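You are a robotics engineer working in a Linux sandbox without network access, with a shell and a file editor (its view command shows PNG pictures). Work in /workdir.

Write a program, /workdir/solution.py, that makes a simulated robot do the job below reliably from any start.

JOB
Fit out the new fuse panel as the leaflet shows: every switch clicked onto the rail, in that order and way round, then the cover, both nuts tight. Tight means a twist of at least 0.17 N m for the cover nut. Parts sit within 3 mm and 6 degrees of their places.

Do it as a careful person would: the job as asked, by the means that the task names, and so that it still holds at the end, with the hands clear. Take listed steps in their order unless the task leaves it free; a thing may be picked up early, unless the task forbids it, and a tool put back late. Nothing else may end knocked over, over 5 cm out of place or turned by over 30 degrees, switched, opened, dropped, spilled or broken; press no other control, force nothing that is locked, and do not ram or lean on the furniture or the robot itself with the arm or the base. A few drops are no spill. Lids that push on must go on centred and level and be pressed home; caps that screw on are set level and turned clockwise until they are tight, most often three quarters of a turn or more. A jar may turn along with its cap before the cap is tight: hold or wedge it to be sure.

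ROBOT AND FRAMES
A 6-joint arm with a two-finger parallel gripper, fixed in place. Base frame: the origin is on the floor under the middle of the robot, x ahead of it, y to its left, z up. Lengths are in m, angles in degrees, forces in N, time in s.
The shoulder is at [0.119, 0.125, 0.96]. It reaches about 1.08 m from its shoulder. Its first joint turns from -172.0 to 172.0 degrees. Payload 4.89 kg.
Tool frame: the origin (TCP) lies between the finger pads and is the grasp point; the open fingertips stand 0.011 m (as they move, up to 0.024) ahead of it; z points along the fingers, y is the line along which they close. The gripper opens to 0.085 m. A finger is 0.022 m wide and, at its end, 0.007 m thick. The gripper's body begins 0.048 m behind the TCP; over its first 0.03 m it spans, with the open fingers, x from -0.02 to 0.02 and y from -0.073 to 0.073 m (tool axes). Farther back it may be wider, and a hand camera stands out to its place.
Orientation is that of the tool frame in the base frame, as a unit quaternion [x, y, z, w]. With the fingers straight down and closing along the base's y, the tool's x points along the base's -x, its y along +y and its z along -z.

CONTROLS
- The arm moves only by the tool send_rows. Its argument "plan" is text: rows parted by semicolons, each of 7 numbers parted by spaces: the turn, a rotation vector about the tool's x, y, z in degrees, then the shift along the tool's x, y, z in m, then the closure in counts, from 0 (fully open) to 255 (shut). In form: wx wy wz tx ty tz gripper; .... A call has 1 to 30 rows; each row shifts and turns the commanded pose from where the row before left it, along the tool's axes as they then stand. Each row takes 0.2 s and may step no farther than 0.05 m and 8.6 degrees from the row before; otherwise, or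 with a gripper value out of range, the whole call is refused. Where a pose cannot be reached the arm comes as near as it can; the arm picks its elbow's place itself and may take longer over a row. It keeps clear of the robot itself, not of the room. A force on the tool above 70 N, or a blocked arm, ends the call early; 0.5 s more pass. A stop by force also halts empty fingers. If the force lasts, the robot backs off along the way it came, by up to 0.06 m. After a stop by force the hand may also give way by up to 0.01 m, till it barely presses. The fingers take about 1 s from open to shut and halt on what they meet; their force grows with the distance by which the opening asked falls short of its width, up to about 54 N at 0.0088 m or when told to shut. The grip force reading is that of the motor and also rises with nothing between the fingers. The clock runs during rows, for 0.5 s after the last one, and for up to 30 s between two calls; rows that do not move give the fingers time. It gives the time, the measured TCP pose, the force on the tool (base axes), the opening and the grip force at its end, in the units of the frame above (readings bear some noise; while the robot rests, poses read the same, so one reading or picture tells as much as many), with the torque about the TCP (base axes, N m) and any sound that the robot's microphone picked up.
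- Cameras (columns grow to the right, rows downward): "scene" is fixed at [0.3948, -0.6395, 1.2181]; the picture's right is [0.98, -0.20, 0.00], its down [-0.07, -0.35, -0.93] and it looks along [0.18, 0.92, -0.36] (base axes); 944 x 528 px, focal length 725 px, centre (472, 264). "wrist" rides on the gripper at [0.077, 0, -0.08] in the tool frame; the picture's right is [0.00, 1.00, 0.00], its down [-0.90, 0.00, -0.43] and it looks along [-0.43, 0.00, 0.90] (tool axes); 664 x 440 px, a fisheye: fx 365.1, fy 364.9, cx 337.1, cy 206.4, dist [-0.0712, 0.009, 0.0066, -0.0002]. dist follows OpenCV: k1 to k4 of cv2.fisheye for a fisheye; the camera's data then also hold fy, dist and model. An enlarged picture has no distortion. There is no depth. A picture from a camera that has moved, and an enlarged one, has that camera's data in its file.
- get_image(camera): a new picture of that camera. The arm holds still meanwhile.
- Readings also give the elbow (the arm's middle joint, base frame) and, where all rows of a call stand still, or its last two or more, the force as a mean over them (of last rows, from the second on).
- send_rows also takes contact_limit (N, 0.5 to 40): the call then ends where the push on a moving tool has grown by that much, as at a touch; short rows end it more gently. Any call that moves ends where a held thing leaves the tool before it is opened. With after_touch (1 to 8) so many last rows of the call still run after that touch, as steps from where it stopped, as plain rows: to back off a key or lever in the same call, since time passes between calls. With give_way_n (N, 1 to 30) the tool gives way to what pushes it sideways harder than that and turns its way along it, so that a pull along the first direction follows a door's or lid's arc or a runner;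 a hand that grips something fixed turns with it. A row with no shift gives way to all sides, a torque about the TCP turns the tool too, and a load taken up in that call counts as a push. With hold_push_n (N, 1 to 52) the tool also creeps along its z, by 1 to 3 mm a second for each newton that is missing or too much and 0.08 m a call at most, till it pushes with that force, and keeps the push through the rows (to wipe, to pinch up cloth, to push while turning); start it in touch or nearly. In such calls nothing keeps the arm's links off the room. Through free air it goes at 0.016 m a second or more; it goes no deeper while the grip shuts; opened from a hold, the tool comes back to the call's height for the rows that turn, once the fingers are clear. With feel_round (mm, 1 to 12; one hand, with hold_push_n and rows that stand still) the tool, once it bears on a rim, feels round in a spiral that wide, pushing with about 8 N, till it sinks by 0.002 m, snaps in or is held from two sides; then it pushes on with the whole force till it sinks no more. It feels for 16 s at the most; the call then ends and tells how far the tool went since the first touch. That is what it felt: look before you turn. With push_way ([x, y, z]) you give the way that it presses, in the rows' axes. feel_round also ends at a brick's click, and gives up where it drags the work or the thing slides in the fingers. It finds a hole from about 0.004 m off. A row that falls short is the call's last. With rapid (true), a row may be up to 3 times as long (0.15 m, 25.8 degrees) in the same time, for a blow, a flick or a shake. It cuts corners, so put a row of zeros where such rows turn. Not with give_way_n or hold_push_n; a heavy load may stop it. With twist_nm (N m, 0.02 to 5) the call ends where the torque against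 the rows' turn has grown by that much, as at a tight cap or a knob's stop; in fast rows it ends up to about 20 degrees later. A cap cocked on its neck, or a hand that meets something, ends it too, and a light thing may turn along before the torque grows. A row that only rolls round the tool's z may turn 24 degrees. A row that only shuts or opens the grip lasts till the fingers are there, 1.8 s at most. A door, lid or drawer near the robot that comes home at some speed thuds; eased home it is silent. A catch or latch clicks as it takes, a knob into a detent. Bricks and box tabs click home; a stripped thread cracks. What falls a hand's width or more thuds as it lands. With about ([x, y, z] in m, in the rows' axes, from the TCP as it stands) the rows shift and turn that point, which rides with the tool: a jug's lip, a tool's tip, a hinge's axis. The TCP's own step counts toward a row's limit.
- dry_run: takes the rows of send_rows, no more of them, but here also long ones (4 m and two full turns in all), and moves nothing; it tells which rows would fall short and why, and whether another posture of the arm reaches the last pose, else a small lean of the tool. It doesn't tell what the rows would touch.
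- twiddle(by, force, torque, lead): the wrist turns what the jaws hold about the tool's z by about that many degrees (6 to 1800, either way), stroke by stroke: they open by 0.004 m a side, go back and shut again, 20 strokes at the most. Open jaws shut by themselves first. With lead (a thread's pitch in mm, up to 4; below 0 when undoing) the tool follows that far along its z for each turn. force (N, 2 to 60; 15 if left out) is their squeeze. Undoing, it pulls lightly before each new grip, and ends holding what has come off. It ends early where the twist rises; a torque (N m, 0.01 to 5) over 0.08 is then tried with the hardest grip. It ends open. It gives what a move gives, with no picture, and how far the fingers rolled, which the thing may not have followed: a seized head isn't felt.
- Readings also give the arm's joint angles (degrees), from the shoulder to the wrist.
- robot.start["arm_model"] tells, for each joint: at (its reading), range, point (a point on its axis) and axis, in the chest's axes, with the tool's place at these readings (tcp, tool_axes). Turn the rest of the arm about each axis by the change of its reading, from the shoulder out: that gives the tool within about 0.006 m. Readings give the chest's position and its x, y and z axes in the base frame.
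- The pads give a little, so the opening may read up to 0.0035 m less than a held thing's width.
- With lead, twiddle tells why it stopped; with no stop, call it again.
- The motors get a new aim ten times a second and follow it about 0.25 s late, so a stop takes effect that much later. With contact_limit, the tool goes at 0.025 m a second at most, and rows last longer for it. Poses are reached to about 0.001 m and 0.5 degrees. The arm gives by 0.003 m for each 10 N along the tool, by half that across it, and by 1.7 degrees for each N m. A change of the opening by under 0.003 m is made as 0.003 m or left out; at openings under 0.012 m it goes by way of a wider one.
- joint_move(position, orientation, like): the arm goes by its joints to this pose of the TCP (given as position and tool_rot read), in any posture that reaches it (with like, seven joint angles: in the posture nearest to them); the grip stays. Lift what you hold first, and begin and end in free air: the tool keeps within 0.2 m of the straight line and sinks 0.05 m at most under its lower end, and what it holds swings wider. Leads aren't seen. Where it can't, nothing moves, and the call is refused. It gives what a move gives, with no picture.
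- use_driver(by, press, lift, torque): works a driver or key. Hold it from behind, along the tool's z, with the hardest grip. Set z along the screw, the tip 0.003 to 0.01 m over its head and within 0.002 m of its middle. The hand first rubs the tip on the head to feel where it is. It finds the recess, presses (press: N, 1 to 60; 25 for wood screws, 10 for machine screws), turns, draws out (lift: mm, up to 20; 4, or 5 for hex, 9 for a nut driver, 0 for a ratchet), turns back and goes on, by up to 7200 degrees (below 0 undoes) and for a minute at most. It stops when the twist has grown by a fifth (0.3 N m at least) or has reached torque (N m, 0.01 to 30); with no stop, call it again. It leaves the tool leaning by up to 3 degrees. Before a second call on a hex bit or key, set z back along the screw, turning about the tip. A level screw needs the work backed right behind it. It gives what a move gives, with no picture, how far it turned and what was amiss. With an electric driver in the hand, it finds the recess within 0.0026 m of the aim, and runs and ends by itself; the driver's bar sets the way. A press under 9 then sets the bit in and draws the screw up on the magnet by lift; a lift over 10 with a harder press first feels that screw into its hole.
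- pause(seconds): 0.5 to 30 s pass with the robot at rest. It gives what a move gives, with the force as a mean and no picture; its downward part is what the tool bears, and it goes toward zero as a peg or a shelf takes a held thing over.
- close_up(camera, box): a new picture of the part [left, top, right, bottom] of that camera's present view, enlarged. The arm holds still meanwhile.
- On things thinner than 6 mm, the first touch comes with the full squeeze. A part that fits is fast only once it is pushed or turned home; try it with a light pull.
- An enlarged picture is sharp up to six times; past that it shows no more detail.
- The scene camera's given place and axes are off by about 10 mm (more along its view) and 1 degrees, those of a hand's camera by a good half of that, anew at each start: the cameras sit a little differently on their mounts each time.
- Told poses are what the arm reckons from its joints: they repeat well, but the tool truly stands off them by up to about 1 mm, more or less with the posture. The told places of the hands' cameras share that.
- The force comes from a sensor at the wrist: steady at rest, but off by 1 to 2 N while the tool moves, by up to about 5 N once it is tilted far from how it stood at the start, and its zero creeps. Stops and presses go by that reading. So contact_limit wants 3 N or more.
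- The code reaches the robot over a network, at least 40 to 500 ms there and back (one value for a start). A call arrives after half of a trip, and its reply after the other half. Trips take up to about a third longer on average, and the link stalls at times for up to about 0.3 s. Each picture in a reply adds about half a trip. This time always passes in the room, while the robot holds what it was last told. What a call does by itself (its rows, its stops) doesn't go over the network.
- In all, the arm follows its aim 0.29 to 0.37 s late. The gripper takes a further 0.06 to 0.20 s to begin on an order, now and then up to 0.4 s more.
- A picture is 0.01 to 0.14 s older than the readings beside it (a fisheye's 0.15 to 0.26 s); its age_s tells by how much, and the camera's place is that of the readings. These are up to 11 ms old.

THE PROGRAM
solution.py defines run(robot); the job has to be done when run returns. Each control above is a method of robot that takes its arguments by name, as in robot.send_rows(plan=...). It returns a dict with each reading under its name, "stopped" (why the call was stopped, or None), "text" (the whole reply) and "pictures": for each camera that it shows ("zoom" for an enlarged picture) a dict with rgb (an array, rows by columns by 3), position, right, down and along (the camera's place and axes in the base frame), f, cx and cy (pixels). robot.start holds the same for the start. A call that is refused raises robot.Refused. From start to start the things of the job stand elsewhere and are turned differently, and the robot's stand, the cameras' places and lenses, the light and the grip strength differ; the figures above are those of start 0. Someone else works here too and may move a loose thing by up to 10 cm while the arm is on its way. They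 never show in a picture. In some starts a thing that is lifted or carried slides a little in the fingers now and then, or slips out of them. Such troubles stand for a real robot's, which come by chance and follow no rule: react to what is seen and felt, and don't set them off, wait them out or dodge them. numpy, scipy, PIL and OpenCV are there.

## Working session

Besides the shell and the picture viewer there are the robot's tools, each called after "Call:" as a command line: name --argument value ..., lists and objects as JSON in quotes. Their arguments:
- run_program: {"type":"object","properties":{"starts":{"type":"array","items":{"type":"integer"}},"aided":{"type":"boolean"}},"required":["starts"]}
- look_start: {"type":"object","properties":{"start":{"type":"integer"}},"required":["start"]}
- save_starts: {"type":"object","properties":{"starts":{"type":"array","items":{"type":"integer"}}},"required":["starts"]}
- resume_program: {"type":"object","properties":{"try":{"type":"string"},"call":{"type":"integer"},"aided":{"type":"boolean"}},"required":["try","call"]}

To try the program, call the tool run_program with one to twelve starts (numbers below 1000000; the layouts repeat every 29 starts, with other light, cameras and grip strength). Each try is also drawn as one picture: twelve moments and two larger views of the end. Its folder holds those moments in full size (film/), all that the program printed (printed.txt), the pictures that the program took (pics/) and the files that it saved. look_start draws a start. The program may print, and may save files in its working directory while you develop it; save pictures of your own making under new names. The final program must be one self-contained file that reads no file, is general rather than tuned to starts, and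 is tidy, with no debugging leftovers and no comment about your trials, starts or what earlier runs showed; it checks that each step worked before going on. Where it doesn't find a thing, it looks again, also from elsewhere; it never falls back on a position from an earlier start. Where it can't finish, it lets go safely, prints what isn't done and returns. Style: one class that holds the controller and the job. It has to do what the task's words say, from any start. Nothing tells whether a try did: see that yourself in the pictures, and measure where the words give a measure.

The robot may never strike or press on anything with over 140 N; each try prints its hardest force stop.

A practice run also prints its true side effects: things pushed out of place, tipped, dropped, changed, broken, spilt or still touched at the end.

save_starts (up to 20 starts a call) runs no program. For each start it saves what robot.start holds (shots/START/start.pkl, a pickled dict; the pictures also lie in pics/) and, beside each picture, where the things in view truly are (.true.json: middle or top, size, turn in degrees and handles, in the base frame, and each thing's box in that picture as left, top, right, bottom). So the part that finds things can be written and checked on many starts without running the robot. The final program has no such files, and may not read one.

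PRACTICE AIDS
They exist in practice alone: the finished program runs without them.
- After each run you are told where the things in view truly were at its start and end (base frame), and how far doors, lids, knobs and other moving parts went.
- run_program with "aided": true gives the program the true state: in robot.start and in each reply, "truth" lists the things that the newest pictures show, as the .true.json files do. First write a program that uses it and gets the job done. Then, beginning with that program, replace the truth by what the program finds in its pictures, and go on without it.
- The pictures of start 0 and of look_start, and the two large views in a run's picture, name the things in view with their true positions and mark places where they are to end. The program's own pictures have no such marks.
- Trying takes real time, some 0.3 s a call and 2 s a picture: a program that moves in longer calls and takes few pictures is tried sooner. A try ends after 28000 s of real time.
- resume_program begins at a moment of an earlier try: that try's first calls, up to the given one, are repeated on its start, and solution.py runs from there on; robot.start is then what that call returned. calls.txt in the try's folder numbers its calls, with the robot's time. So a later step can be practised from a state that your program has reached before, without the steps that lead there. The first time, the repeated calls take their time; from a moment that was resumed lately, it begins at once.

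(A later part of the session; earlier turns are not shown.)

```bash
cd /workdir; sed -n 1,400p src/d_job.py
```

```text
# ---------------------------------------------------------------- the controller and the job

TABLE = 740.0                                                # a first guess; the box gives the height
ATTEMPTS = 12


class PanelFitter:
    """A step raises RuntimeError when it goes wrong; the job then looks round and tries it again."""

    def __init__(self, robot):
        self.robot = robot
        self.sounds = ''
        self.read(robot.start)
        self.aim, self.closure = self.tool, 0     # what the arm and the fingers were last told
        self.mount = np.eye(4)                    # the wrist camera's error on its mount
        self.table, self.box, self.leaflet = TABLE, None, None
        self.outline = np.zeros((0, 1, 2), np.float32)      # all within it is table
        self.loose, self.fitted = [], []          # parts: shape, pose, kind, misfits of the label
        self.held = self.grip = self.in_hand = None
        self.surveys = 0
        self.in_doubt = False                     # whether the loose parts have to be found anew
        self.falls = []                           # spots where a part may have come down askew
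        self.misses = []                          # tool poses of grips that went wrong

    # ------------------------------------------------------------ moving

    def read(self, reply):
        self.reply = reply
        self.tool = shift(*np.array(reply['position']) * 1000)
        self.tool[:3, :3] = Rotation.from_quat(reply['tool_rot']).as_matrix()
        self.opening = reply['grip_width'] * 1000
        self.force = np.array(reply.get('mean force', reply['ft_force']))
        self.sounds += str(reply.get('heard', ''))

    def send(self, poses, **limits):
        """Runs a row to each pose. Returns whether one of the limits ended the move."""
        for first in range(0, len(poses), 30):
            path = [self.aim] + poses[first:first + 30]
            steps = [unscrew(inv(a) @ b) for a, b in zip(path, path[1:])]
            plan = '; '.join('%.4f %.4f %.4f %.6f %.6f %.6f %d'
                             % (*step[3:], *step[:3] / 1000, self.closure) for step in steps)
            self.read(self.robot.send_rows(plan=plan, **limits))
            stopped = self.reply['stopped'] or ''
            fell_short = 'out of reach' in self.reply['text']
            self.aim = self.tool if stopped or fell_short else path[-1]
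            if "row's line" in stopped:
                way = (path[-1] - path[0])[:3, 3]
                left = (path[-1] - self.tool)[:3, 3] @ way / (way @ way + 1e-9)
                self.aim = shift(*-left * way) @ path[-1]
            if self.held and self.opening < self.grip.width - 5:
                row = np.argmin([norm(unscrew(inv(pose) @ self.tool)) for pose in path])
                self.falls.append(place(path[max(row - 1, 0)] @ self.in_hand, self.held.shape.middle))
                kind, self.held = self.held.kind, None
                raise RuntimeError(f'the {kind} part slipped out of the fingers')
            if 'asked' in stopped or 'it sank' in stopped:
                return True
            if stopped or fell_short:
                raise RuntimeError(stopped or 'the arm fell short')
        return False

    def move(self, goal, step=45.0, **limits):
        poses = glide(self.aim, goal, step)
        if poses is None:
            raise RuntimeError('a straight move is out of reach')
        return self.send(poses + [goal] * (0 if limits else 2), **limits)      # still rows to settle

    def nudge(self, change, step=45.0, **limits):
        """Moves by a change of pose in the base frame."""
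        return self.move(change @ self.aim, step, **limits)

    def rise(self, height):
        """Goes straight up by this much, or as far as the arm reaches."""
        for part_way in np.arange(height, 0, -10):
            if glide(self.aim, shift(z=part_way) @ self.aim, 20):
                self.nudge(shift(z=part_way), 20)
                break

    def bring(self, goal):
        """Moves until the measured pose is the goal, taking up the play in the joints."""
        self.move(goal)
        for _ in range(3):
            error = unscrew(inv(self.tool) @ goal)
            if norm(error[:2]) < 0.35 and abs(error[2]) < 0.8 and norm(error[3:]) < 0.3:
                break
            self.move(self.aim @ screw(0.6 * error))

    def mend_aim(self):
        """In free air, draws the aim towards the measured pose; stops and pushes set them apart."""
        drift = unscrew(inv(self.aim) @ self.tool)
        gains = 1 if norm(drift[:3]) > 1.5 else 0.5, 1 if norm(drift[3:]) > 0.6 else 0.2
        self.aim = self.aim @ screw(drift * np.repeat(gains, 3))

    def set_fingers(self, opening):
        self.closure = int(np.clip(round(255 * (1 - opening / WIDEST)), 0, 255))
        self.send([self.aim] * 2)

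    def world(self, without=None):
        """All that stands on the table, as blocks."""
        solids = [part.pose @ part.shape.blocks for part in self.loose + self.fitted
                  if part is not without and part is not self.held]
        solids += [pose @ thing.blocks for thing, pose in ((BOX, self.box), (LEAFLET, self.leaflet))
                   if pose is not None]
        return np.concatenate([NOTHING] + solids)

    def route(self, goal):
        """A clear way to the goal, over all loose parts, as poses for rows; None if there is none."""
        if not posture(goal):
            return None
        world = np.concatenate([self.world(), [block(-2e3, 2e3, -2e3, 2e3, 0, self.table)]])
        load = np.concatenate([hand_blocks(round(self.opening)),
                               self.in_hand @ self.held.shape.blocks if self.held else NOTHING])

        def gap(pose):
            arm = posture(pose)
            return clearance(np.concatenate([pose @ load, arm.links if arm else NOTHING]), world, 20)

        ends = [(end, min(gap(end) - 1, 8)) for end in (self.aim, goal)]
        if ends[1][1] < 1:
            return None

        def margin(pose):
            """The gap to keep: a wide one, but for the way straight up from the ends."""
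            return min(18, *(least + 0.2 * norm((pose - end)[:2, 3]) + 12 * norm((pose - end)[:3, :3])
                             for end, least in ends))

        def clear(start, end):
            poses = glide(start, end, 15)
            return poses and all(gap(pose) >= margin(pose) for pose in poses)

        def raised(pose, height):
            lift = max(self.table + height - lowest(pose @ load), 0)
            inward = (SHOULDER - pose[:3, 3]) * [1, 1, 0]
            tries = [shift(*inward / norm(inward) * pull + [0, 0, lift]) @ pose
                     for pull in (0, 15, 40, 80, 140, -40, -90)]
            return next(filter(posture, tries), pose)

        for bend, height in product((None, 620, 500), (96, 115, 145, 180, 220, 270, 330)):
            stops = [self.aim, raised(self.aim, height), raised(goal, height), goal]
            if bend:
                middle = (stops[1][:3, 3] + stops[2][:3, 3]) / 2 - SHOULDER
                middle[:2] *= bend / norm(middle[:2])
                stops.insert(2, shift(*SHOULDER + middle) @ turn(z=heading(middle)) @ DOWN)
            legs = [leg for leg in zip(stops, stops[1:]) if norm(leg[0] - leg[1]) > 1e-6]
            if all(clear(*leg) for leg in legs):
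                return [pose for leg in legs for pose in glide(*leg) + [leg[1]]] + [goal] * 2
        return None

    def travel(self, goal):
        self.mend_aim()
        poses = self.route(goal)
        if poses is None:
            raise RuntimeError('there is no clear way for the arm')
        self.send(poses)
        self.mend_aim()
        if norm(unscrew(inv(self.aim) @ goal)) > 1.5:
            self.move(goal)

    # ------------------------------------------------------------ looking

    def picture(self):
        reply = self.robot.close_up(camera='wrist', box=[132, 6, 532, 406])
        self.sounds += str(reply.get('heard', ''))
        hand = grown(hand_blocks(round(self.opening))[:-1], 5 if self.box is None else 0.5)
        view = make_view(reply['pictures']['zoom'], self.tool @ hand)
        view.pose = view.told @ self.mount
        return view

    def look_from(self, poses):
        """A picture from the first of these poses that the arm can get to, in a list."""
        self.mend_aim()
        for route in filter(None, map(self.route, poses)):
            self.send(route)
            return [self.picture()]
        return []

    def survey(self):
        """Pictures of the whole bench from above, each time from other places than the last."""
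        self.set_fingers(WIDEST)
        stagger, side = ((0, 150), (11, 190), (-9, 135))[self.surveys % 3]
        self.surveys += 1
        stations = [(540, a) for a in (-12, 14, 40, 66)] + [(810, a) for a in (66, 46, 27, 8, -12)]
        views = []
        for radius, angle in stations:
            target = place(shift(*SHOULDER[:2], self.table) @ turn(z=angle + stagger), [radius, 0, 0])
            views += self.look_from(viewpoint(target, 490, angle + stagger + side, slant)
                                    for slant in (0, 6, 12, 18))
        return views

    def look_about(self, spot):
        """Close pictures of a spot from all sides."""
        self.set_fingers(WIDEST)
        target = np.r_[spot[:2], self.table + 30]
        views = []
        for side in range(-150, 151, 50):
            views += self.look_from(viewpoint(target, distance, heading(spot) + side, slant)
                                    for distance in (330, 400) for slant in (24, 15, 33, 5))
        return views

    def find_box(self, views):
        """Finds the box, as well as an uncalibrated camera allows."""
        guesses = []
        for view in views:
            scan = view_scan([view], shift(*view.pose[:2, 3], self.table), (1100, 1100), 4)
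            guesses += [(*guess, view) for guess in sweep(BOX, UPRIGHT, scan, 1, 180)]
        guesses.sort(key=lambda guess: -guess[0])
        fits = [fit(BOX, pose, [view], [6, 6, 14, 0.7, 0.7, 1.5]) for _, pose, view in guesses[:4]]
        box, support, count = max(fits, key=lambda found: found[1] * found[2], default=(None, 0, 0))
        if support < 0.55 or count < 400:
            raise RuntimeError('the box was not found')
        self.box = box if box[:2, 1] @ box[:2, 3] > 0 else box @ BOX.twin

    def find_leaflet(self, views):
        box = self.box @ BOX.blocks
        scan = view_scan(views, self.box @ shift(y=220), (1300, 900), 4, box)
        guesses = (pose for _, pose in sweep(LEAFLET, turn(z=-30), scan, 80, 60)
                   if self.has_room(LEAFLET, pose, box, 8))
        fits = [fit(LEAFLET, pose, views, [25, 6, 0, 0, 0, 2], box, pose, 2) for pose in islice(guesses, 12)]
        pose, support, _ = max(fits, key=lambda found: found[1], default=(None, 0, 0))
        if support < 0.6:
            raise RuntimeError('the leaflet was not found')
        self.leaflet = pose

    def calibrate(self, views, slack):
        """Measures the camera's mount, the box's pose and the table's height together."""
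        fits = [(view, *fit(BOX, self.box, [view], slack)) for view in views]
        sightings = [(view, pose) for view, pose, support, count in fits
                     if support > 0.55 and count > 400]
        self.mount, self.box, misfit = mount_and_box(sightings, self.box)
        self.table = self.box[2, 3]
        for view in views:
            view.pose = view.told @ self.mount
        return len(sightings) >= 6 and misfit < 1

    def missing(self, parts=None):
        """The kinds that the job needs and that aren't among these parts, or among all known ones."""
        kinds = list(ORDER) + ['cover', 'nut', 'nut']
        for part in self.fitted + self.loose if parts is None else parts:
            kinds.remove(part.kind)
        return kinds

    def lacks(self, thing):
        return any(shape_of(kind) is thing for kind in self.missing())

    def share_out_kinds(self):
        """Gives the loose parts the kinds still to be fitted, as their labels' colours suit best."""
        kinds = self.missing(self.fitted)
        costs = [[part.misfits.get(kind, 1e3) for kind in kinds] for part in self.loose]
        for i, j in zip(*linear_sum_assignment(costs)):
            self.loose[i].kind = kinds[j]

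    def has_room(self, thing, pose, others, overlap):
        """Whether a shape can be at this pose without going into the table or other things."""
        blocks = pose @ thing.blocks
        return lowest(blocks) > self.table - overlap and clearance(blocks, others) > -overlap

    def adopt(self, guesses, views, least):
        """Adds the missing parts that the views bear out, from guesses of (shape, pose, slack)."""
        known = self.world()
        found = [(thing, *fit(thing, start, views, slack, known, grain=0.5))
                 for thing, pose, slack in guesses for start in (pose, pose @ thing.twin)]
        for thing, pose, support, count in sorted(found, key=lambda hit: -hit[2]):
            others = self.world()
            if (support > least and count > 30 and self.lacks(thing)
                    and self.has_room(thing, pose, others, 2.5)
                    and (thing is not NUT or is_brass(pose, views, others))):
                misfits = label_misfits(thing, pose, views, others)
                self.loose.append(SimpleNamespace(shape=thing, pose=pose, kind=None, misfits=misfits,
                                                  sure=support > 0.6))
                self.share_out_kinds()

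    def search_table(self, views):
        """Looks for missing parts that rest flat on the table."""
        small = [(BREAKER, UPRIGHT, 24), (BREAKER, SIDE, 8), (DOUBLE, UPRIGHT, 8), (DOUBLE, SIDE, 8),
                 (NUT, UPRIGHT, 14), (NUT, SIDE, 6)]
        for cell, rests in ((4, [(COVER, UPRIGHT, 2)]), (2.5, small)):
            known, guesses = self.world(), []
            scan = view_scan(views, self.box, (1450, 900), cell, known)
            for thing, rotation, count in rests:
                span = 360 if rotation is SIDE else 1 if thing is NUT else 180
                slack = [3, 3, 0, 0, 0, min(4, span / 4, 240 / thing.radius)]
                if self.lacks(thing):
                    guesses += [(thing, pose, slack) for _, pose
                                in sweep(thing, resting(thing, rotation), scan, count, span)
                                if self.has_room(thing, pose, known, 5)]
            self.adopt(guesses, views, 0.54)
        for part in [part for part in self.loose if not part.sure]:
            self.search_about(part.pose[:3, 3])

    def search_about(self, spot):
        """Looks closely at the parts near a spot, and for missing ones that lie there in any way."""
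        views = self.look_about(spot)
        for part in [part for part in self.loose if norm(part.pose[:2, 3] - spot[:2]) < 130]:
            others, lean = self.world(part), min(5, 300 / part.shape.radius)
            flat, free = (fit(part.shape, part.pose, views, slack, others, grain=0.5)
                          for slack in ([2, 2, 0, 0, 0, lean / 2], [3, 3, 3, lean, lean, lean]))
            part.pose, support, count = free if free[1] > flat[1] + 0.04 else flat
            part.sure = support > 0.5 or (part.sure and count < 30)
            if not part.sure:
                self.loose = [other for other in self.loose if other is not part]
        if not self.missing():
            return
        known, guesses = self.world(), []
        cloud = edge_cloud(views, self.table + np.arange(-4, 175, 2))
        cloud = cloud[(cloud[:, 2] > self.table + 3.5) & ~inside(cloud[:, :3], grown(known, 3.5))]
        for thing, cell, step in ((COVER, 7, 6), (DOUBLE, 5, 12), (BREAKER, 5, 12), (NUT, 3, 18)):
            if self.lacks(thing):
                size = 340 + 2 * thing.radius
                scan = cloud_scan(cloud, shift(*spot[:2], self.table), (size, size), cell, 100)
                hits = [hit for tilt in tilts(thing, step) for hit in sweep(thing, resting(thing, tilt), scan, 3)]
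                poses = (pose for _, pose in sorted(hits, key=lambda hit: -hit[0])
                         if self.has_room(thing, pose, known, 1.6 * cell))
                guesses += [(thing, pose, [0.7 * cell] * 3 + [step / 2] * 3) for pose in islice(poses, 16)]
        self.adopt(guesses, views, 0.46)

    def take_stock(self, views):
        """Finds all loose parts anew, looking from more places as long as any is missing."""
        self.find_leaflet(views)
        former, self.loose = [part.pose[:3, 3] for part in self.loose], []
        self.search_table(views)
        for spot in self.falls:
            self.search_about(spot)
        for _ in range(2):
            if self.missing():
                self.search_table(self.survey())
        vacated = [spot for spot in former
                   if all(norm(spot[:2] - part.pose[:2, 3]) > 5 for part in self.loose)]
        for spot in [*vacated, *place(self.box, list(product((-130, 130), (-100, 100), [0])))]:
            if self.missing():
                self.search_about(spot)
        if not self.missing() and all(map(self.lies_flat, self.loose)):
            self.falls = []
        spots = corners(self.world())[:, None, :2].astype(np.float32)
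        self.outline = cv2.convexHull(np.concatenate([self.outline, spots]))
        self.in_doubt = False

    def lies_flat(self, part):
        on_table = lowest(part.pose @ part.shape.blocks) < self.table + 1.5
        return on_table and np.abs(part.pose[2, :3]).max() > 0.9995

    def confirm(self, part, slack=4.0):
        """Measures a loose part in a new picture, and makes sure that its neighbours haven't moved."""
        view = self.picture()
        near = [other for other in self.loose
                if other is not part and norm((other.pose - part.pose)[:2, 3]) < 220]
        for other in [part] + near:
            spin = 0 if other.shape is NUT and abs(other.pose[2, 2]) > 0.9 else min(1, 60 / other.shape.radius)
            pose, support, count = fit(other.shape, other.pose, [view], [slack, slack, 0.4, 0, 0, spin * slack],
                                       self.world(other), grain=0.35)
            share, least = (0.1, 0.42) if other is part else (0.3, 0.33)
            if count > share * len(other.shape.points):
                if support < least:
                    raise RuntimeError(f'the {other.kind} part is not where it was')
                if other is part:
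                    part.pose = shift(z=part.pose[2, 3] - pose[2, 3]) @ pose
        return view

    def inspect(self, part, view):
        """Checks an upright part's kind and way round from close by; returns whether both held."""
        kind, others, poses = part.kind, self.world(part), (part.pose, part.pose @ part.shape.twin)
        if kind in ORDER:
            as_thought, reverse = (print_contrast(pose, view) for pose in poses)
        else:
            as_thought, reverse = (fit(part.shape, pose, [view], [1, 1, 0, 0, 0, 0], others)[1] for pose in poses)
        part.pose = poses[int(reverse > as_thought)]
        misfits = label_misfits(part.shape, part.pose, [view], others)
        part.misfits = {name: part.misfits[name] + 4 * misfit for name, misfit in misfits.items()}
        self.share_out_kinds()
        return part.kind == kind and as_thought >= reverse

    def measure_held(self, view):
        """Updates how the held part sits in the fingers; returns whether the picture showed it."""
        pads = self.tool @ shift(z=fingertip(self.opening) - 8)
        spin = {'nut': 0, 'cover': 0.5}.get(self.held.kind, 0.6)
        near, far = (fit(self.held.shape, self.tool @ self.in_hand, [view], slack, self.world(), pads)
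                     for slack in ([0.6, 0.6, 0.6, 0.6, 1, spin], [7, 1, 7, 1, 12, spin]))
        pose, support, _ = far if far[1] > near[1] + 0.04 else near
        if support > 0.48:
            self.in_hand = inv(self.tool) @ pose
        return support > 0.48

    def held_well(self):
        """Whether the held part still sits so in the fingers that it can be fitted."""
        tips = place(inv(self.in_hand), [(x, 0, fingertip(self.opening)) for x in (-11, 11)])
        (x, _, z), slope = tips.mean(0), abs(tips[0, 2] - tips[1, 2])
        if self.held.shape is NUT:
            return slope < 1.5 and abs(self.in_hand[0, 3]) < 4 and 3 < z < 11
        if self.held.shape is COVER:
            return slope < 3 and z < 14
        return slope < 3 and z < NOSE_TOP - 10 and x - 11 > -self.held.shape.half - 0.3

    def sight(self):
        """Measures the held part and returns the box's pose, both from one picture."""
        view = self.picture()
        if not (self.measure_held(view) and self.held_well()):
            raise RuntimeError(f'the {self.held.kind} part has shifted in the fingers')
        panel = joined([BOX] + [part.shape for part in self.fitted],
                       [np.eye(4)] + [inv(self.box) @ part.pose for part in self.fitted])
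        carried = self.tool @ self.in_hand
```

```bash
cd /workdir; sed -n 400,760p src/d_job.py; cat summ.py
```

```text
        carried = self.tool @ self.in_hand
        box, support, count = fit(panel, self.box, [view], [1, 1, 0.7, 0.15, 0.15, 0.2],
                                  grown(carried @ self.held.shape.blocks, 1), shift(*carried[:3, 3]))
        return box if support > 0.4 and count > 60 else self.box

    def in_place(self, part):
        """Whether a picture, or else a closer look from all sides, shows a part where it belongs."""
        def shown_by(views):
            pose, support, _ = fit(part.shape, part.pose, views, [1.5, 1.5, 2, 1, 1, 1], self.world(part))
            error = unscrew(inv(part.pose) @ pose)
            return support > 0.42 and np.abs(error).max() < 2.2

        return shown_by([self.picture()]) or shown_by(self.look_about(part.pose[:3, 3]))

    # ------------------------------------------------------------ planning

    def merit(self, pose, grip, world):
        """How well the hand gets at a thing at this pose with this grip; None if it can't."""
        if not from_above(shift(z=-self.table) @ pose, grip):
            return None
        tool = pose @ grip.tool
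        arms = [posture(p) for p in (tool, tool @ shift(z=-APPROACH), shift(z=40) @ tool)]
        if not all(arms) or max(abs(arm.roll) for arm in arms) > ROLL_LIMIT - 3:
            return None
        stretch = max(arm.stretch for arm in arms)
        hand = np.concatenate([tool @ hand_blocks(grip.opening, APPROACH), arms[0].links, arms[1].links])
        gap = clearance(hand, world, 12)
        if gap < 1.5 or stretch > 798:
            return None
        between = place(tool, [(x, y, 18) for x in (0, 15) for y in (-10, 10)])
        blind = hidden(between, (tool @ CAMERA)[:3, 3], world).mean()
        failures = sum(norm((tool - miss)[:3] * [60, 60, 60, 1]) < 25 for miss in self.misses)
        return (grip.merit + gap / 6 - 1 - (1 + tool[2, 2]) - max(stretch - 770, 0) / 50
                - 2 * blind - failures)

    def rated(self, pose, grips, world):
        """Yields (merit, grip) for those of the grips that get at a thing at this pose."""
        for grip in grips:
            if (merit := self.merit(pose, grip, world)) is not None:
                yield merit, grip

    def free_spots(self, near, world):
        """Clear spots on the table, the nearest first."""
        spots = place(self.box, list(product(range(-600, 601, 35), range(-280, 400, 35), [0])))
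        for spot in sorted([np.r_[near[:2], self.table], *spots], key=lambda spot: norm(spot - near)):
            if (cv2.pointPolygonTest(self.outline, (spot[0], spot[1]), True) > 35
                    and clearance(shift(*spot) @ block(-9, 9, -9, 9, 0, 30)[None], world) > 18):
                yield spot

    def moves(self, part, pose, steps, cramped=False, keep_clear=NOTHING):
        """Yields (merit, grip, new pose): first moves of so many that end in a fitting grip."""
        world, choices = self.world(part), []
        for rest, groups in ways_to_set_down(part.kind, cramped)[-1 if steps == 1 else 0:]:
            if part is self.held and pose is part.pose:
                picks = [(0, changed(self.grip, tool=inv(self.in_hand)))]
            else:
                picks = [pick for group in groups for pick in islice(self.rated(pose, group, world), 1)]
            choices += [(rest, sorted(picks, key=lambda pick: -pick[0])[:14])] * bool(picks)
        taken = np.concatenate([world, keep_clear])
        for spot in self.free_spots(place(pose, part.shape.middle), taken) if choices else ():
            for (rest, picks), yaw in product(choices, range(0, 360, 30)):
                goal = shift(*spot) @ turn(z=yaw) @ rest
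                if clearance(goal @ part.shape.blocks, taken, 20) < 16:
                    continue
                release = shift(z=part.shape.drop) @ goal
                both = [(pick + put, grip) for pick, grip in picks for put, _ in self.rated(release, [grip], world)]
                then = both and (list(self.rated(goal, fitting_grips(part.kind), world)) if steps == 1
                                 else list(islice(self.moves(part, goal, steps - 1), 1)))
                if then:
                    merit, grip = max(both, key=lambda pair: pair[0])
                    change = unscrew(inv(pose) @ goal)
                    effort = norm(change[:3]) / 300 + norm(change[3:]) / 200
                    yield merit + max(option[0] for option in then) - effort - 1.5, grip, goal

    def plan_move(self, part, keep_clear=NOTHING):
        """A grip and a new pose that bring a part nearer to being fitted; None if there are none."""
        plans = []
        for cramped, steps, count in ((False, 1, 40), (False, 2, 8), (True, 1, 40), (True, 2, 8), (True, 3, 2)):
            if not plans or (not cramped and max(plan[0] for plan in plans) < -2.5):
                plans += islice(self.moves(part, part.pose, steps, cramped, keep_clear), count)
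        return max(plans, key=lambda plan: plan[0])[1:] if plans else None

    def next_move(self, kind):
        """The part to take up next, the grip, and where to set it down (None: it is to be fitted)."""
        wanted = [part for part in self.loose if part.kind == kind]
        askew = sorted((part for part in self.loose if not self.lies_flat(part)),
                       key=lambda part: -place(part.pose, part.shape.middle)[2])
        for parts in [[part] for part in askew] + [wanted]:
            options = [(merit, part, grip) for part in parts if part.kind == kind
                       for merit, grip in self.rated(part.pose, fitting_grips(kind), self.world(part))]
            if options:
                return *max(options, key=lambda option: option[0])[1:], None
            for part in parts:
                if plan := self.plan_move(part):
                    return part, *plan
        for part in wanted:                       # hemmed in: a neighbour has to go
            room = shift(*part.pose[:3, 3]) @ block(-130, 130, -130, 130, -100, 100)[None]
            for other in self.loose:
                if other is not part and norm((other.pose - part.pose)[:2, 3]) < 130:
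                    if plan := self.plan_move(other, room):
                        return other, *plan
        raise RuntimeError(f'no {kind} part is in sight and within reach')

    # ------------------------------------------------------------ handling

    def reach(self, part, grip):
        """Brings the open fingers in line with a part; returns a picture of it."""
        self.set_fingers(grip.opening)
        self.travel(part.pose @ grip.tool @ shift(z=-APPROACH))
        return self.confirm(part)

    def grasp(self, part, grip):
        tool = part.pose @ grip.tool
        self.move(tool @ shift(z=-32))
        try:
            if self.move(tool, 8, contact_limit=6):
                raise RuntimeError(f'the fingers met something on the way to the {part.kind} part')
            self.confirm(part, 2.5)
            if (abs(inv(self.tool) @ part.pose @ grip.tool)[:3, 3] > (4, 3, 4.5)).any():
                raise RuntimeError(f'the {part.kind} part is not between the fingers')
            self.set_fingers(0)
            if abs(self.opening - grip.width) > 3.5:
                raise RuntimeError(f'the fingers did not close on the {part.kind} part')
        except RuntimeError:
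            self.falls.append(part.pose[:3, 3])
            self.let_go(grip.opening)
            raise
        self.held, self.grip, self.in_hand = part, grip, inv(self.tool) @ part.pose
        self.in_hand[1, 3] -= (inv(self.tool) @ part.pose @ grip.tool)[1, 3]    # the fingers centre it
        if self.nudge(shift(z=14), 6, contact_limit=40):
            self.let_go(grip.opening)
            raise RuntimeError(f'the {part.kind} part is stuck')
        self.nudge(shift(z=26))

    def let_go(self, opening):
        """Opens the fingers and draws them back."""
        self.held = None
        self.set_fingers(opening)
        self.move(self.aim @ shift(z=-APPROACH), 20)

    def set_down(self, pose):
        part = self.held
        self.travel(shift(z=35) @ pose @ inv(self.in_hand))
        for height in (9, 4):
            if self.measure_held(self.picture()):
                self.move(shift(z=height) @ pose @ inv(self.in_hand))
        tool = pose @ inv(self.in_hand)
        room = lowest(tool @ hand_blocks(self.grip.width)) - self.table - 0.6
        self.move(shift(z=-min(room, 6)) @ tool, 1.5, contact_limit=4)
        part.pose = pose
        self.let_go(self.grip.opening)
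        self.confirm(part)

    def fetch(self, kind):
        """Takes up a part of this kind in a fitting grip, first setting it upright if need be."""
        if self.in_doubt:
            self.take_stock(self.survey())
        for _ in range(10):
            part, grip, goal = self.next_move(kind)
            self.misses.append(part.pose @ grip.tool)         # stays there if this goes wrong
            view = self.reach(part, grip)
            if goal is not None or self.inspect(part, view):
                self.grasp(part, grip)
            if goal is not None:
                self.set_down(goal)
            self.misses.pop()
            if self.held:
                return
        raise RuntimeError(f'no {kind} part could be brought into a fitting grip')

    def hover(self, pose_in_box, box):
        """The tool's pose that puts the held part at this pose in the box."""
        return box @ pose_in_box @ inv(self.in_hand)

    def leave_fitted(self, pose):
        """Lets go of the held part, which now belongs to the panel."""
        part = self.held
        part.pose = pose
        self.loose = [other for other in self.loose if other is not part]
        self.fitted.append(part)
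        self.let_go(self.opening + 5.5)

    def check_last_fitted(self):
        if not self.in_place(self.fitted[-1]):
            part = self.fitted.pop()
            self.falls.append(part.pose[:3, 3])
            raise RuntimeError(f'the {part.kind} part does not sit in its place')

    def recover(self):
        """Frees the hand after a mishap, and puts down what it still holds."""
        self.in_doubt = True
        if not self.held and self.closure == 255:
            self.set_fingers(self.opening + 6)
        with suppress(RuntimeError):
            self.rise(40)
        if self.held:
            self.held.pose = self.tool @ self.in_hand
            plan = self.plan_move(self.held)
            if not plan:
                raise RuntimeError(f'there is no place to put the {self.held.kind} part down')
            self.set_down(plan[1])

    # ------------------------------------------------------------ the job

    def get_bearings(self):
        """Finds the box, the leaflet's stand and the parts, and calibrates the camera on the box."""
        self.box = self.leaflet = None
        self.mount, self.table = np.eye(4), TABLE
        self.rise(self.table + 370 - self.aim[2, 3])
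        views = self.survey()
        self.find_box(views)
        self.calibrate(views, [12, 12, 12, 1, 1, 1.5])
        self.find_leaflet(views)
        close, middle, yaw = [], place(self.box, BOX.middle), heading(self.box[:3, 0])
        for side, slant in ((180, 0), (180, 35), (135, 15), (90, 30), (45, 15), (0, 35), (-45, 15)):
            close += self.look_from(viewpoint(middle, 300, yaw + side, slant + more) for more in (0, 10, 20))
        self.calibrate(views + close, [10, 10, 10, 1, 1, 1.5])
        if not self.calibrate(views + close, [2, 2, 2, 0.4, 0.4, 0.4]):
            raise RuntimeError('the pictures of the box do not agree')
        self.take_stock(views)

    def fit_switch(self, index):
        self.fetch(ORDER[index])
        slot = slot_of(index)
        low = STOP_TOP - SEAT + 4 if index == len(ORDER) - 1 else 10
        self.travel(self.hover(shift(3, 0, LEVER_TOP + 10) @ slot, self.box))
        box = self.sight()
        self.move(self.hover(shift(3, 0, LEVER_TOP + 2) @ slot, box))
        if self.move(self.hover(shift(3, 0, low) @ slot, box), 10, contact_limit=8):
            raise RuntimeError('the switch met something on its way into the box')
        for x, y in ((0, 0), (0, 0), (-0.4, 0.8), (-0.4, -0.8), (0.6, 0), (0, 1.6), (0, -1.6)):
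            seat = self.hover(shift(x, y) @ slot, self.sight())
            self.bring(shift(z=low) @ seat)
            self.sounds = ''
            self.nudge(shift(z=-low - 1.5), 2, contact_limit=7)
            if self.tool[2, 3] - seat[2, 3] < 3 and self.press_home():
                self.leave_fitted(self.box @ slot)
                return self.check_last_fitted()
            self.nudge(shift(z=seat[2, 3] + low - self.aim[2, 3]))
        raise RuntimeError('the switch did not click onto the rail')

    def press_home(self):
        """Pushes harder and harder, straight down, and eases off; returns whether the switch clicked."""
        rest = self.aim
        while 'snap' not in self.sounds and self.force[2] < 56 and rest[2, 3] - self.aim[2, 3] < 35:
            self.nudge(shift(*0.08 * self.force[:2], -np.clip((56 - self.force[2]) / 4, 1.5, 5)), 2.5)
        self.move(shift(z=self.tool[2, 3] - rest[2, 3] + 0.5) @ rest, 5)
        return 'snap' in self.sounds

    def fit_cover(self):
        self.fetch('cover')
        seat = shift(z=RIM)
        high, low = SEAT + LEVER_TOP - RIM + 5, SEAT + NOSE_TOP - RIM + 2.5
        self.travel(self.hover(shift(z=high + 12) @ seat, self.box))
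        box = self.sight()
        self.move(self.hover(shift(z=high) @ seat, box))
        for x, y, yaw in ((0, 0, 0), (0, 0, 0), (0.7, 0, 0), (-0.7, 0, 0), (0, 0.7, 0), (0, -0.7, 0),
                          (0, 0, 0.3), (0, 0, -0.3)):
            goal = self.hover(shift(x, y) @ turn(z=yaw) @ seat, self.sight())
            self.bring(shift(z=low) @ goal)
            self.nudge(shift(z=-low - 2), 2, contact_limit=6)
            if self.tool[2, 3] - goal[2, 3] < 2:
                self.leave_fitted(self.box @ seat)
                return self.check_last_fitted()
            self.nudge(shift(z=goal[2, 3] + low - self.aim[2, 3]))
        raise RuntimeError('the cover did not go over the switches and studs')

    def start_nut(self, side):
        """Sets a nut on its stud and gives it most of a turn."""
        def over_stud(box, yaw, height):
            spot = place(box, [STUD_X * side, 0, STUD_TOP + height])
            return shift(*spot) @ turn(z=yaw) @ DOWN @ shift(*-self.in_hand[:3, 3])

        self.fetch('nut')
        wound = min(range(0, 360, 5),             # the yaw that leaves the last joint most of a turn
                    key=lambda yaw: abs(roll_of(over_stud(self.box, yaw, 0)) + 163))
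        self.travel(over_stud(self.box, wound, 25))
        self.move(over_stud(self.sight(), wound, 5))
        for _ in range(3):
            self.bring(over_stud(self.sight(), wound, 4))
            above = self.tool[2, 3]
            self.nudge(shift(z=-15), 1.5, contact_limit=4)
            if above - self.tool[2, 3] < 11:
                self.send([self.aim] * 4, hold_push_n=8, feel_round=3)
            self.send([self.aim] * 4, hold_push_n=5)
            if above - self.tool[2, 3] > 10:
                break
            self.nudge(shift(z=above - self.tool[2, 3] + 3))
            self.mend_aim()
        else:
            raise RuntimeError('the nut did not go onto its stud')
        start = self.aim
        if self.send([start @ turn(z=12 * i) for i in range(1, 27)], hold_push_n=5, twist_nm=0.15):
            self.move(start)
            raise RuntimeError('the nut binds on its stud')
        self.leave_fitted(shift(*(self.tool @ self.in_hand)[:2, 3], self.table + RIM + 3))

    def tighten_nut(self):
        """Screws the last nut down in short strokes, which keep the fingers off the switch beside it."""
        nut = self.fitted[-1]
        axis = nut.pose @ shift(z=6 + fingertip(24)) @ turn(z=heading(self.box[:3, 0]))
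        middle = min((axis @ turn(z=yaw) @ DOWN for yaw in (0, 180)), key=lambda pose: abs(roll_of(pose)))
        self.set_fingers(30)
        self.travel(shift(z=35) @ middle)
        if self.move(middle, 5, contact_limit=6):
            raise RuntimeError('the fingers did not get down to the nut')
        for _ in range(45):
            self.move(middle @ turn(z=-36))
            self.set_fingers(0)
            idle = self.reply['moment'][2]
            stroke = [middle @ turn(z=angle) @ shift(z=1) for angle in range(-27, 37, 9)]
            tight = self.send(stroke, twist_nm=0.25) and idle - self.reply['moment'][2] > 0.2
            self.set_fingers(30)
            if tight:
                break
        self.rise(60)
        if not (tight and self.in_place(nut)):
            raise RuntimeError('the nut is not tight down on the cover')

    def attempt(self, name, step):
        """Runs a step until it works; returns whether it did."""
        for attempt in range(ATTEMPTS):
            try:
                if attempt:
                    self.recover()
                step()
                return True
            except (RuntimeError, self.robot.Refused) as trouble:
                print(f'{name}: {trouble}')
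        return False

    def withdraw(self):
        """Leaves the hand empty and clear of the work."""
        if self.held:
            self.nudge(shift(z=self.table + 25 - self.aim[2, 3]), 4, contact_limit=4)
            self.let_go(self.grip.opening)
        self.rise(self.table + 260 - self.aim[2, 3])

    def run(self):
        steps = [('finding the box and the parts', self.get_bearings)]
        steps += [(f'switch {index + 1} ({kind})', partial(self.fit_switch, index))
                  for index, kind in enumerate(ORDER)]
        steps += [('the cover', self.fit_cover)]
        for name, side in (('left', -1), ('right', 1)):
            steps += [(f'starting the {name} nut', partial(self.start_nut, side)),
                      (f'tightening the {name} nut', self.tighten_nut)]
        while steps and self.attempt(*steps[0]):
            steps.pop(0)
        if steps:
            self.attempt('freeing the hand', self.recover)
        self.attempt('withdrawing', self.withdraw)
        print('Not done: ' + ', '.join(name for name, _ in steps) if steps else 'The panel is fitted out.')


def run(robot):
    PanelFitter(robot).run()
# summ.py first last : one block per run with the troubles
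import sys,glob,re
a=int(sys.argv[1]); b=int(sys.argv[2]) if len(sys.argv)>2 else a
for d in sorted(glob.glob('/workdir/runs/*')):
    n=int(d.split('/')[-1].split('_')[0])
    if a<=n<=b:
        L=open(d+'/log.txt').read().split('\n'); print(d.split('/')[-1],'picks',sum(l.startswith('GRASP') for l in L),'snaps',sum('snap' in l for l in L))
        for i,l in enumerate(L):
            if l.startswith('PRINT'):
                prev=[x for x in L[:i] if x.startswith('  #')][-1]
                print('   L%d'%(i+1),prev.split()[0],re.search(r'\[[^\]]*\]',prev).group(0),l[6:])
```

```bash
cd /workdir; printf "exec(open('/workdir/harness.py').read())\ndef run(robot): Dev(robot).run()\n" > solution.py; cp -r src tmp/src_v3; df -h . | tail -1; du -sh runs; free -m
```

```text
/dev/vda        252G  9.7G   72G  12% /
7.9G	runs
               total        used        free      shared  buff/cache   available
Mem:            3984         315        3724          13         136        3669
Swap:              0           0           0
```

Call:
run_program --starts '[20,25,27,28,58,60]'

```text
start 20: the program ran to its end; ended at 1196 s after 618 calls; force stops 0; side effects: none; picture: runs/037_start20/film.png
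truly, at the start (base frame, m): fuse panel cover middle [0.479, 0.277, 0.749], turned -49.0 degrees; main switch middle [0.955, 0.121, 0.758], turned -26.0 degrees; earth trip switch middle [0.511, 0.74, 0.758], turned -117.0 degrees; grey breaker middle [0.389, 0.585, 0.779], turned -46.0 degrees; grey breaker middle [0.916, 0.197, 0.779], turned -51.0 degrees; blue breaker middle [0.721, 0.181, 0.779], turned -50.0 degrees; blue breaker middle [0.387, 0.707, 0.779], turned -8.0 degrees; orange breaker middle [0.77, 0.121, 0.779], turned -61.0 degrees; green breaker middle [0.341, 0.445, 0.779], turned -49.0 degrees; yellow breaker middle [0.211, 0.514, 0.779], turned -38.0 degrees; green breaker middle [0.851, 0.257, 0.779], turned -27.0 degrees; cover nut middle [0.35, 0.811, 0.747], turned -79.0 degrees; cover nut middle [0.777, 0.274, 0.747], turned 40.0 degrees
truly, at the end (base frame, m): fuse panel cover middle [0.616, 0.404, 0.815], turned -45.0 degrees; main switch middle [0.551, 0.467, 0.796], turned -45.0 degrees; earth trip switch middle [0.577, 0.442, 0.796], turned -45.0 degrees; grey breaker middle [0.596, 0.422, 0.796], turned -45.0 degrees; grey breaker middle [0.609, 0.409, 0.796], turned -45.0 degrees; blue breaker middle [0.622, 0.397, 0.796], turned -45.0 degrees; blue breaker middle [0.634, 0.384, 0.796], turned -45.0 degrees; orange breaker middle [0.647, 0.371, 0.796], turned -45.0 degrees; green breaker middle [0.66, 0.358, 0.796], turned -45.0 degrees; yellow breaker middle [0.673, 0.345, 0.796], turned -45.0 degrees; green breaker middle [0.686, 0.332, 0.796], turned -45.0 degrees; cover nut middle [0.52, 0.499, 0.816], turned 168.0 degrees; cover nut middle [0.711, 0.308, 0.816], turned 71.0 degrees; fuse panel leaflet middle [0.865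, 0.481, 0.873], turned -44.0 degrees
The panel is fitted out.

start 25: the program ran to its end; ended at 1218 s after 623 calls; force stops 0; side effects: none; picture: runs/037_start25/film.png
truly, at the start (base frame, m): fuse panel cover middle [0.439, 0.303, 0.749], turned -45.0 degrees; main switch middle [1.011, 0.265, 0.758], turned -29.0 degrees; earth trip switch middle [0.254, 0.72, 0.758], turned -36.0 degrees; grey breaker middle [0.222, 0.493, 0.779], turned -22.0 degrees; grey breaker middle [0.852, 0.154, 0.779], turned -64.0 degrees; blue breaker middle [0.604, 0.205, 0.779], turned -44.0 degrees; blue breaker middle [0.342, 0.646, 0.779], turned -56.0 degrees; orange breaker middle [0.731, 0.153, 0.779], turned -52.0 degrees; green breaker middle [0.307, 0.469, 0.779], turned -67.0 degrees; yellow breaker middle [0.397, 0.612, 0.779], turned -61.0 degrees; green breaker middle [0.775, 0.255, 0.779], turned -14.0 degrees; cover nut middle [0.257, 0.399, 0.747], turned 25.0 degrees; cover nut middle [0.819, 0.205, 0.747], turned 139.0 degrees
truly, at the end (base frame, m): fuse panel cover middle [0.58, 0.439, 0.815], turned -45.0 degrees; main switch middle [0.515, 0.503, 0.796], turned -45.0 degrees; earth trip switch middle [0.541, 0.477, 0.796], turned -45.0 degrees; grey breaker middle [0.561, 0.458, 0.796], turned -45.0 degrees; grey breaker middle [0.573, 0.445, 0.796], turned -45.0 degrees; blue breaker middle [0.586, 0.432, 0.796], turned -45.0 degrees; blue breaker middle [0.599, 0.419, 0.796], turned -45.0 degrees; orange breaker middle [0.612, 0.406, 0.796], turned -45.0 degrees; green breaker middle [0.625, 0.393, 0.796], turned -45.0 degrees; yellow breaker middle [0.638, 0.38, 0.796], turned -45.0 degrees; green breaker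 middle [0.651, 0.368, 0.796], turned -45.0 degrees; cover nut middle [0.484, 0.534, 0.816], turned -81.0 degrees; cover nut middle [0.675, 0.343, 0.816], turned -3.0 degrees; fuse panel leaflet middle [0.854, 0.539, 0.873], turned -37.0 degrees
The panel is fitted out.

start 27: the program ran to its end; ended at 1389 s after 667 calls; force stops 0; side effects: none; picture: runs/037_start27/film.png
truly, at the start (base frame, m): fuse panel cover middle [0.604, 0.311, 0.749], turned -47.0 degrees; main switch middle [0.958, 0.414, 0.758], turned -172.0 degrees; earth trip switch middle [0.314, 0.694, 0.758], turned 150.0 degrees; grey breaker middle [0.455, 0.605, 0.779], turned -29.0 degrees; grey breaker middle [1.01, 0.213, 0.779], turned -70.0 degrees; blue breaker middle [0.717, 0.123, 0.779], turned -54.0 degrees; blue breaker middle [0.544, 0.602, 0.779], turned -58.0 degrees; orange breaker middle [0.867, 0.112, 0.779], turned -25.0 degrees; green breaker middle [0.488, 0.465, 0.779], turned -46.0 degrees; yellow breaker middle [0.366, 0.479, 0.779], turned -29.0 degrees; green breaker middle [0.885, 0.261, 0.779], turned -28.0 degrees; cover nut middle [0.416, 0.418, 0.747], turned 49.0 degrees; cover nut middle [0.952, 0.254, 0.747], turned -41.0 degrees
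truly, at the end (base frame, m): fuse panel cover middle [0.722, 0.438, 0.815], turned -45.0 degrees; main switch middle [0.657, 0.503, 0.796], turned -45.0 degrees; earth trip switch middle [0.683, 0.477, 0.796], turned -45.0 degrees; grey breaker middle [0.702, 0.458, 0.796], turned -45.0 degrees; grey breaker middle [0.715, 0.445, 0.796], turned -45.0 degrees; blue breaker middle [0.741, 0.419, 0.796], turned -45.0 degrees; blue breaker middle [0.728, 0.432, 0.796], turned -45.0 degrees; orange breaker middle [0.753, 0.406, 0.796], turned -45.0 degrees; green breaker middle [0.766, 0.393, 0.796], turned -45.0 degrees; yellow breaker middle [0.779, 0.38, 0.796], turned -45.0 degrees; green breaker middle [0.792, 0.368, 0.796], turned -45.0 degrees; cover nut middle [0.626, 0.534, 0.816], turned -69.0 degrees; cover nut middle [0.817, 0.343, 0.816], turned 179.0 degrees; fuse panel leaflet middle [0.788, 0.658, 0.873], turned -42.0 degrees
The panel is fitted out.

start 28: the program ran to its end; ended at 1446 s after 701 calls; force stops 0; side effects: none; picture: runs/037_start28/film.png
truly, at the start (base frame, m): fuse panel cover middle [0.512, 0.24, 0.749], turned -44.0 degrees; main switch middle [0.856, 0.265, 0.758], turned 98.0 degrees; earth trip switch middle [0.489, 0.585, 0.758], turned -94.0 degrees; grey breaker middle [0.374, 0.518, 0.779], turned -63.0 degrees; grey breaker middle [0.885, 0.086, 0.779], turned -55.0 degrees; blue breaker middle [0.681, 0.066, 0.779], turned -30.0 degrees; blue breaker middle [0.391, 0.624, 0.779], turned -36.0 degrees; orange breaker middle [0.782, 0.075, 0.779], turned -61.0 degrees; green breaker middle [0.357, 0.396, 0.779], turned -47.0 degrees; yellow breaker middle [0.305, 0.428, 0.779], turned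 -58.0 degrees; green breaker middle [0.741, 0.16, 0.779], turned -55.0 degrees; cover nut middle [0.312, 0.63, 0.747], turned 61.0 degrees; cover nut middle [0.875, -0.023, 0.747], turned -9.0 degrees
truly, at the end (base frame, m): fuse panel cover middle [0.65, 0.368, 0.815], turned -45.0 degrees; main switch middle [0.586, 0.432, 0.796], turned -45.0 degrees; earth trip switch middle [0.612, 0.406, 0.796], turned -45.0 degrees; grey breaker middle [0.631, 0.387, 0.796], turned -45.0 degrees; grey breaker middle [0.644, 0.374, 0.796], turned -45.0 degrees; blue breaker middle [0.657, 0.361, 0.796], turned -45.0 degrees; blue breaker middle [0.67, 0.348, 0.796], turned -45.0 degrees; orange breaker middle [0.683, 0.336, 0.796], turned -45.0 degrees; green breaker middle [0.696, 0.323, 0.796], turned -45.0 degrees; yellow breaker middle [0.708, 0.31, 0.796], turned -45.0 degrees; green breaker middle [0.721, 0.297, 0.796], turned -45.0 degrees; cover nut middle [0.746, 0.272, 0.816], turned -84.0 degrees; cover nut middle [0.555, 0.463, 0.816], turned -133.0 degrees; fuse panel leaflet middle [0.846, 0.555, 0.873], turned -49.0 degrees
switch 1 (red): the red part is not where it was
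The panel is fitted out.

start 58: the program ran to its end; ended at 1139 s after 623 calls; force stops 0; side effects: none; picture: runs/037_start58/film.png
truly, at the start (base frame, m): fuse panel cover middle [0.479, 0.211, 0.749], turned -48.0 degrees; main switch middle [0.81, -0.049, 0.758], turned -176.0 degrees; earth trip switch middle [0.199, 0.432, 0.758], turned 38.0 degrees; grey breaker middle [0.367, 0.472, 0.779], turned -29.0 degrees; grey breaker middle [0.949, 0.152, 0.779], turned -56.0 degrees; blue breaker middle [0.676, 0.052, 0.779], turned -69.0 degrees; blue breaker middle [0.529, 0.571, 0.779], turned -44.0 degrees; orange breaker middle [0.753, 0.127, 0.779], turned -23.0 degrees; green breaker middle [0.306, 0.39, 0.779], turned -75.0 degrees; yellow breaker middle [0.29, 0.525, 0.779], turned -46.0 degrees; green breaker middle [0.814, 0.074, 0.779], turned -46.0 degrees; cover nut middle [0.445, 0.699, 0.747], turned -111.0 degrees; cover nut middle [0.904, 0.085, 0.747], turned 99.0 degrees; fuse panel leaflet middle [0.853, 0.453, 0.873], turned -61.0 degrees
truly, at the end (base frame, m): fuse panel cover middle [0.616, 0.332, 0.815], turned -45.0 degrees; main switch middle [0.551, 0.397, 0.796], turned -45.0 degrees; earth trip switch middle [0.577, 0.371, 0.796], turned -45.0 degrees; grey breaker middle [0.596, 0.352, 0.796], turned -45.0 degrees; grey breaker middle [0.609, 0.339, 0.796], turned -45.0 degrees; blue breaker middle [0.634, 0.313, 0.796], turned -45.0 degrees; blue breaker middle [0.622, 0.326, 0.796], turned -45.0 degrees; orange breaker middle [0.647, 0.3, 0.796], turned -45.0 degrees; green breaker middle [0.686, 0.262, 0.796], turned -45.0 degrees; yellow breaker middle [0.673, 0.274, 0.796], turned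 -45.0 degrees; green breaker middle [0.66, 0.287, 0.796], turned -45.0 degrees; cover nut middle [0.52, 0.428, 0.816], turned 132.0 degrees; cover nut middle [0.711, 0.237, 0.816], turned -56.0 degrees; fuse panel leaflet middle [0.853, 0.453, 0.873], turned -61.0 degrees
The panel is fitted out.

start 60: the program ran to its end; ended at 1994 s after 974 calls; force stops 0; side effects: none; picture: runs/037_start60/film.png
truly, at the start (base frame, m): fuse panel cover middle [0.547, 0.071, 0.749], turned -37.0 degrees; main switch middle [0.908, 0.14, 0.758], turned -142.0 degrees; earth trip switch middle [0.57, 0.476, 0.758], turned -140.0 degrees; grey breaker middle [0.411, 0.391, 0.779], turned -82.0 degrees; grey breaker middle [1.007, 0.025, 0.779], turned -19.0 degrees; blue breaker middle [0.718, -0.038, 0.779], turned -61.0 degrees; blue breaker middle [0.464, 0.568, 0.779], turned -64.0 degrees; orange breaker middle [0.783, -0.07, 0.779], turned -43.0 degrees; green breaker middle [0.351, 0.285, 0.779], turned -70.0 degrees; yellow breaker middle [0.314, 0.426, 0.779], turned -84.0 degrees; green breaker middle [0.88, 0.027, 0.779], turned -68.0 degrees; cover nut middle [0.513, 0.413, 0.747], turned -2.0 degrees; cover nut middle [0.919, -0.084, 0.747], turned -97.0 degrees
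truly, at the end (base frame, m): fuse panel cover middle [0.651, 0.226, 0.815], turned -45.0 degrees; main switch middle [0.586, 0.291, 0.796], turned -45.0 degrees; earth trip switch middle [0.612, 0.265, 0.796], turned -45.0 degrees; grey breaker middle [0.644, 0.233, 0.796], turned -45.0 degrees; grey breaker middle [0.631, 0.246, 0.796], turned -45.0 degrees; blue breaker middle [0.67, 0.207, 0.796], turned -45.0 degrees; blue breaker middle [0.657, 0.22, 0.796], turned -45.0 degrees; orange breaker middle [0.683, 0.194, 0.796], turned -45.0 degrees; green breaker middle [0.721, 0.155, 0.796], turned -45.0 degrees; yellow breaker middle [0.708, 0.168, 0.796], turned -45.0 degrees; green breaker middle [0.696, 0.181, 0.796], turned -45.0 degrees; cover nut middle [0.746, 0.131, 0.816], turned 33.0 degrees; cover nut middle [0.555, 0.322, 0.816], turned 140.0 degrees; fuse panel leaflet middle [0.804, 0.476, 0.873], turned -48.0 degrees
switch 1 (red): the red part slipped out of the fingers
switch 3 (grey): the grey part has shifted in the fingers
switch 3 (grey): the grey part slipped out of the fingers
switch 4 (grey): the grey part slipped out of the fingers
switch 4 (grey): the grey part is not where it was
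starting the left nut: the nut part slipped out of the fingers
The panel is fitted out.
```

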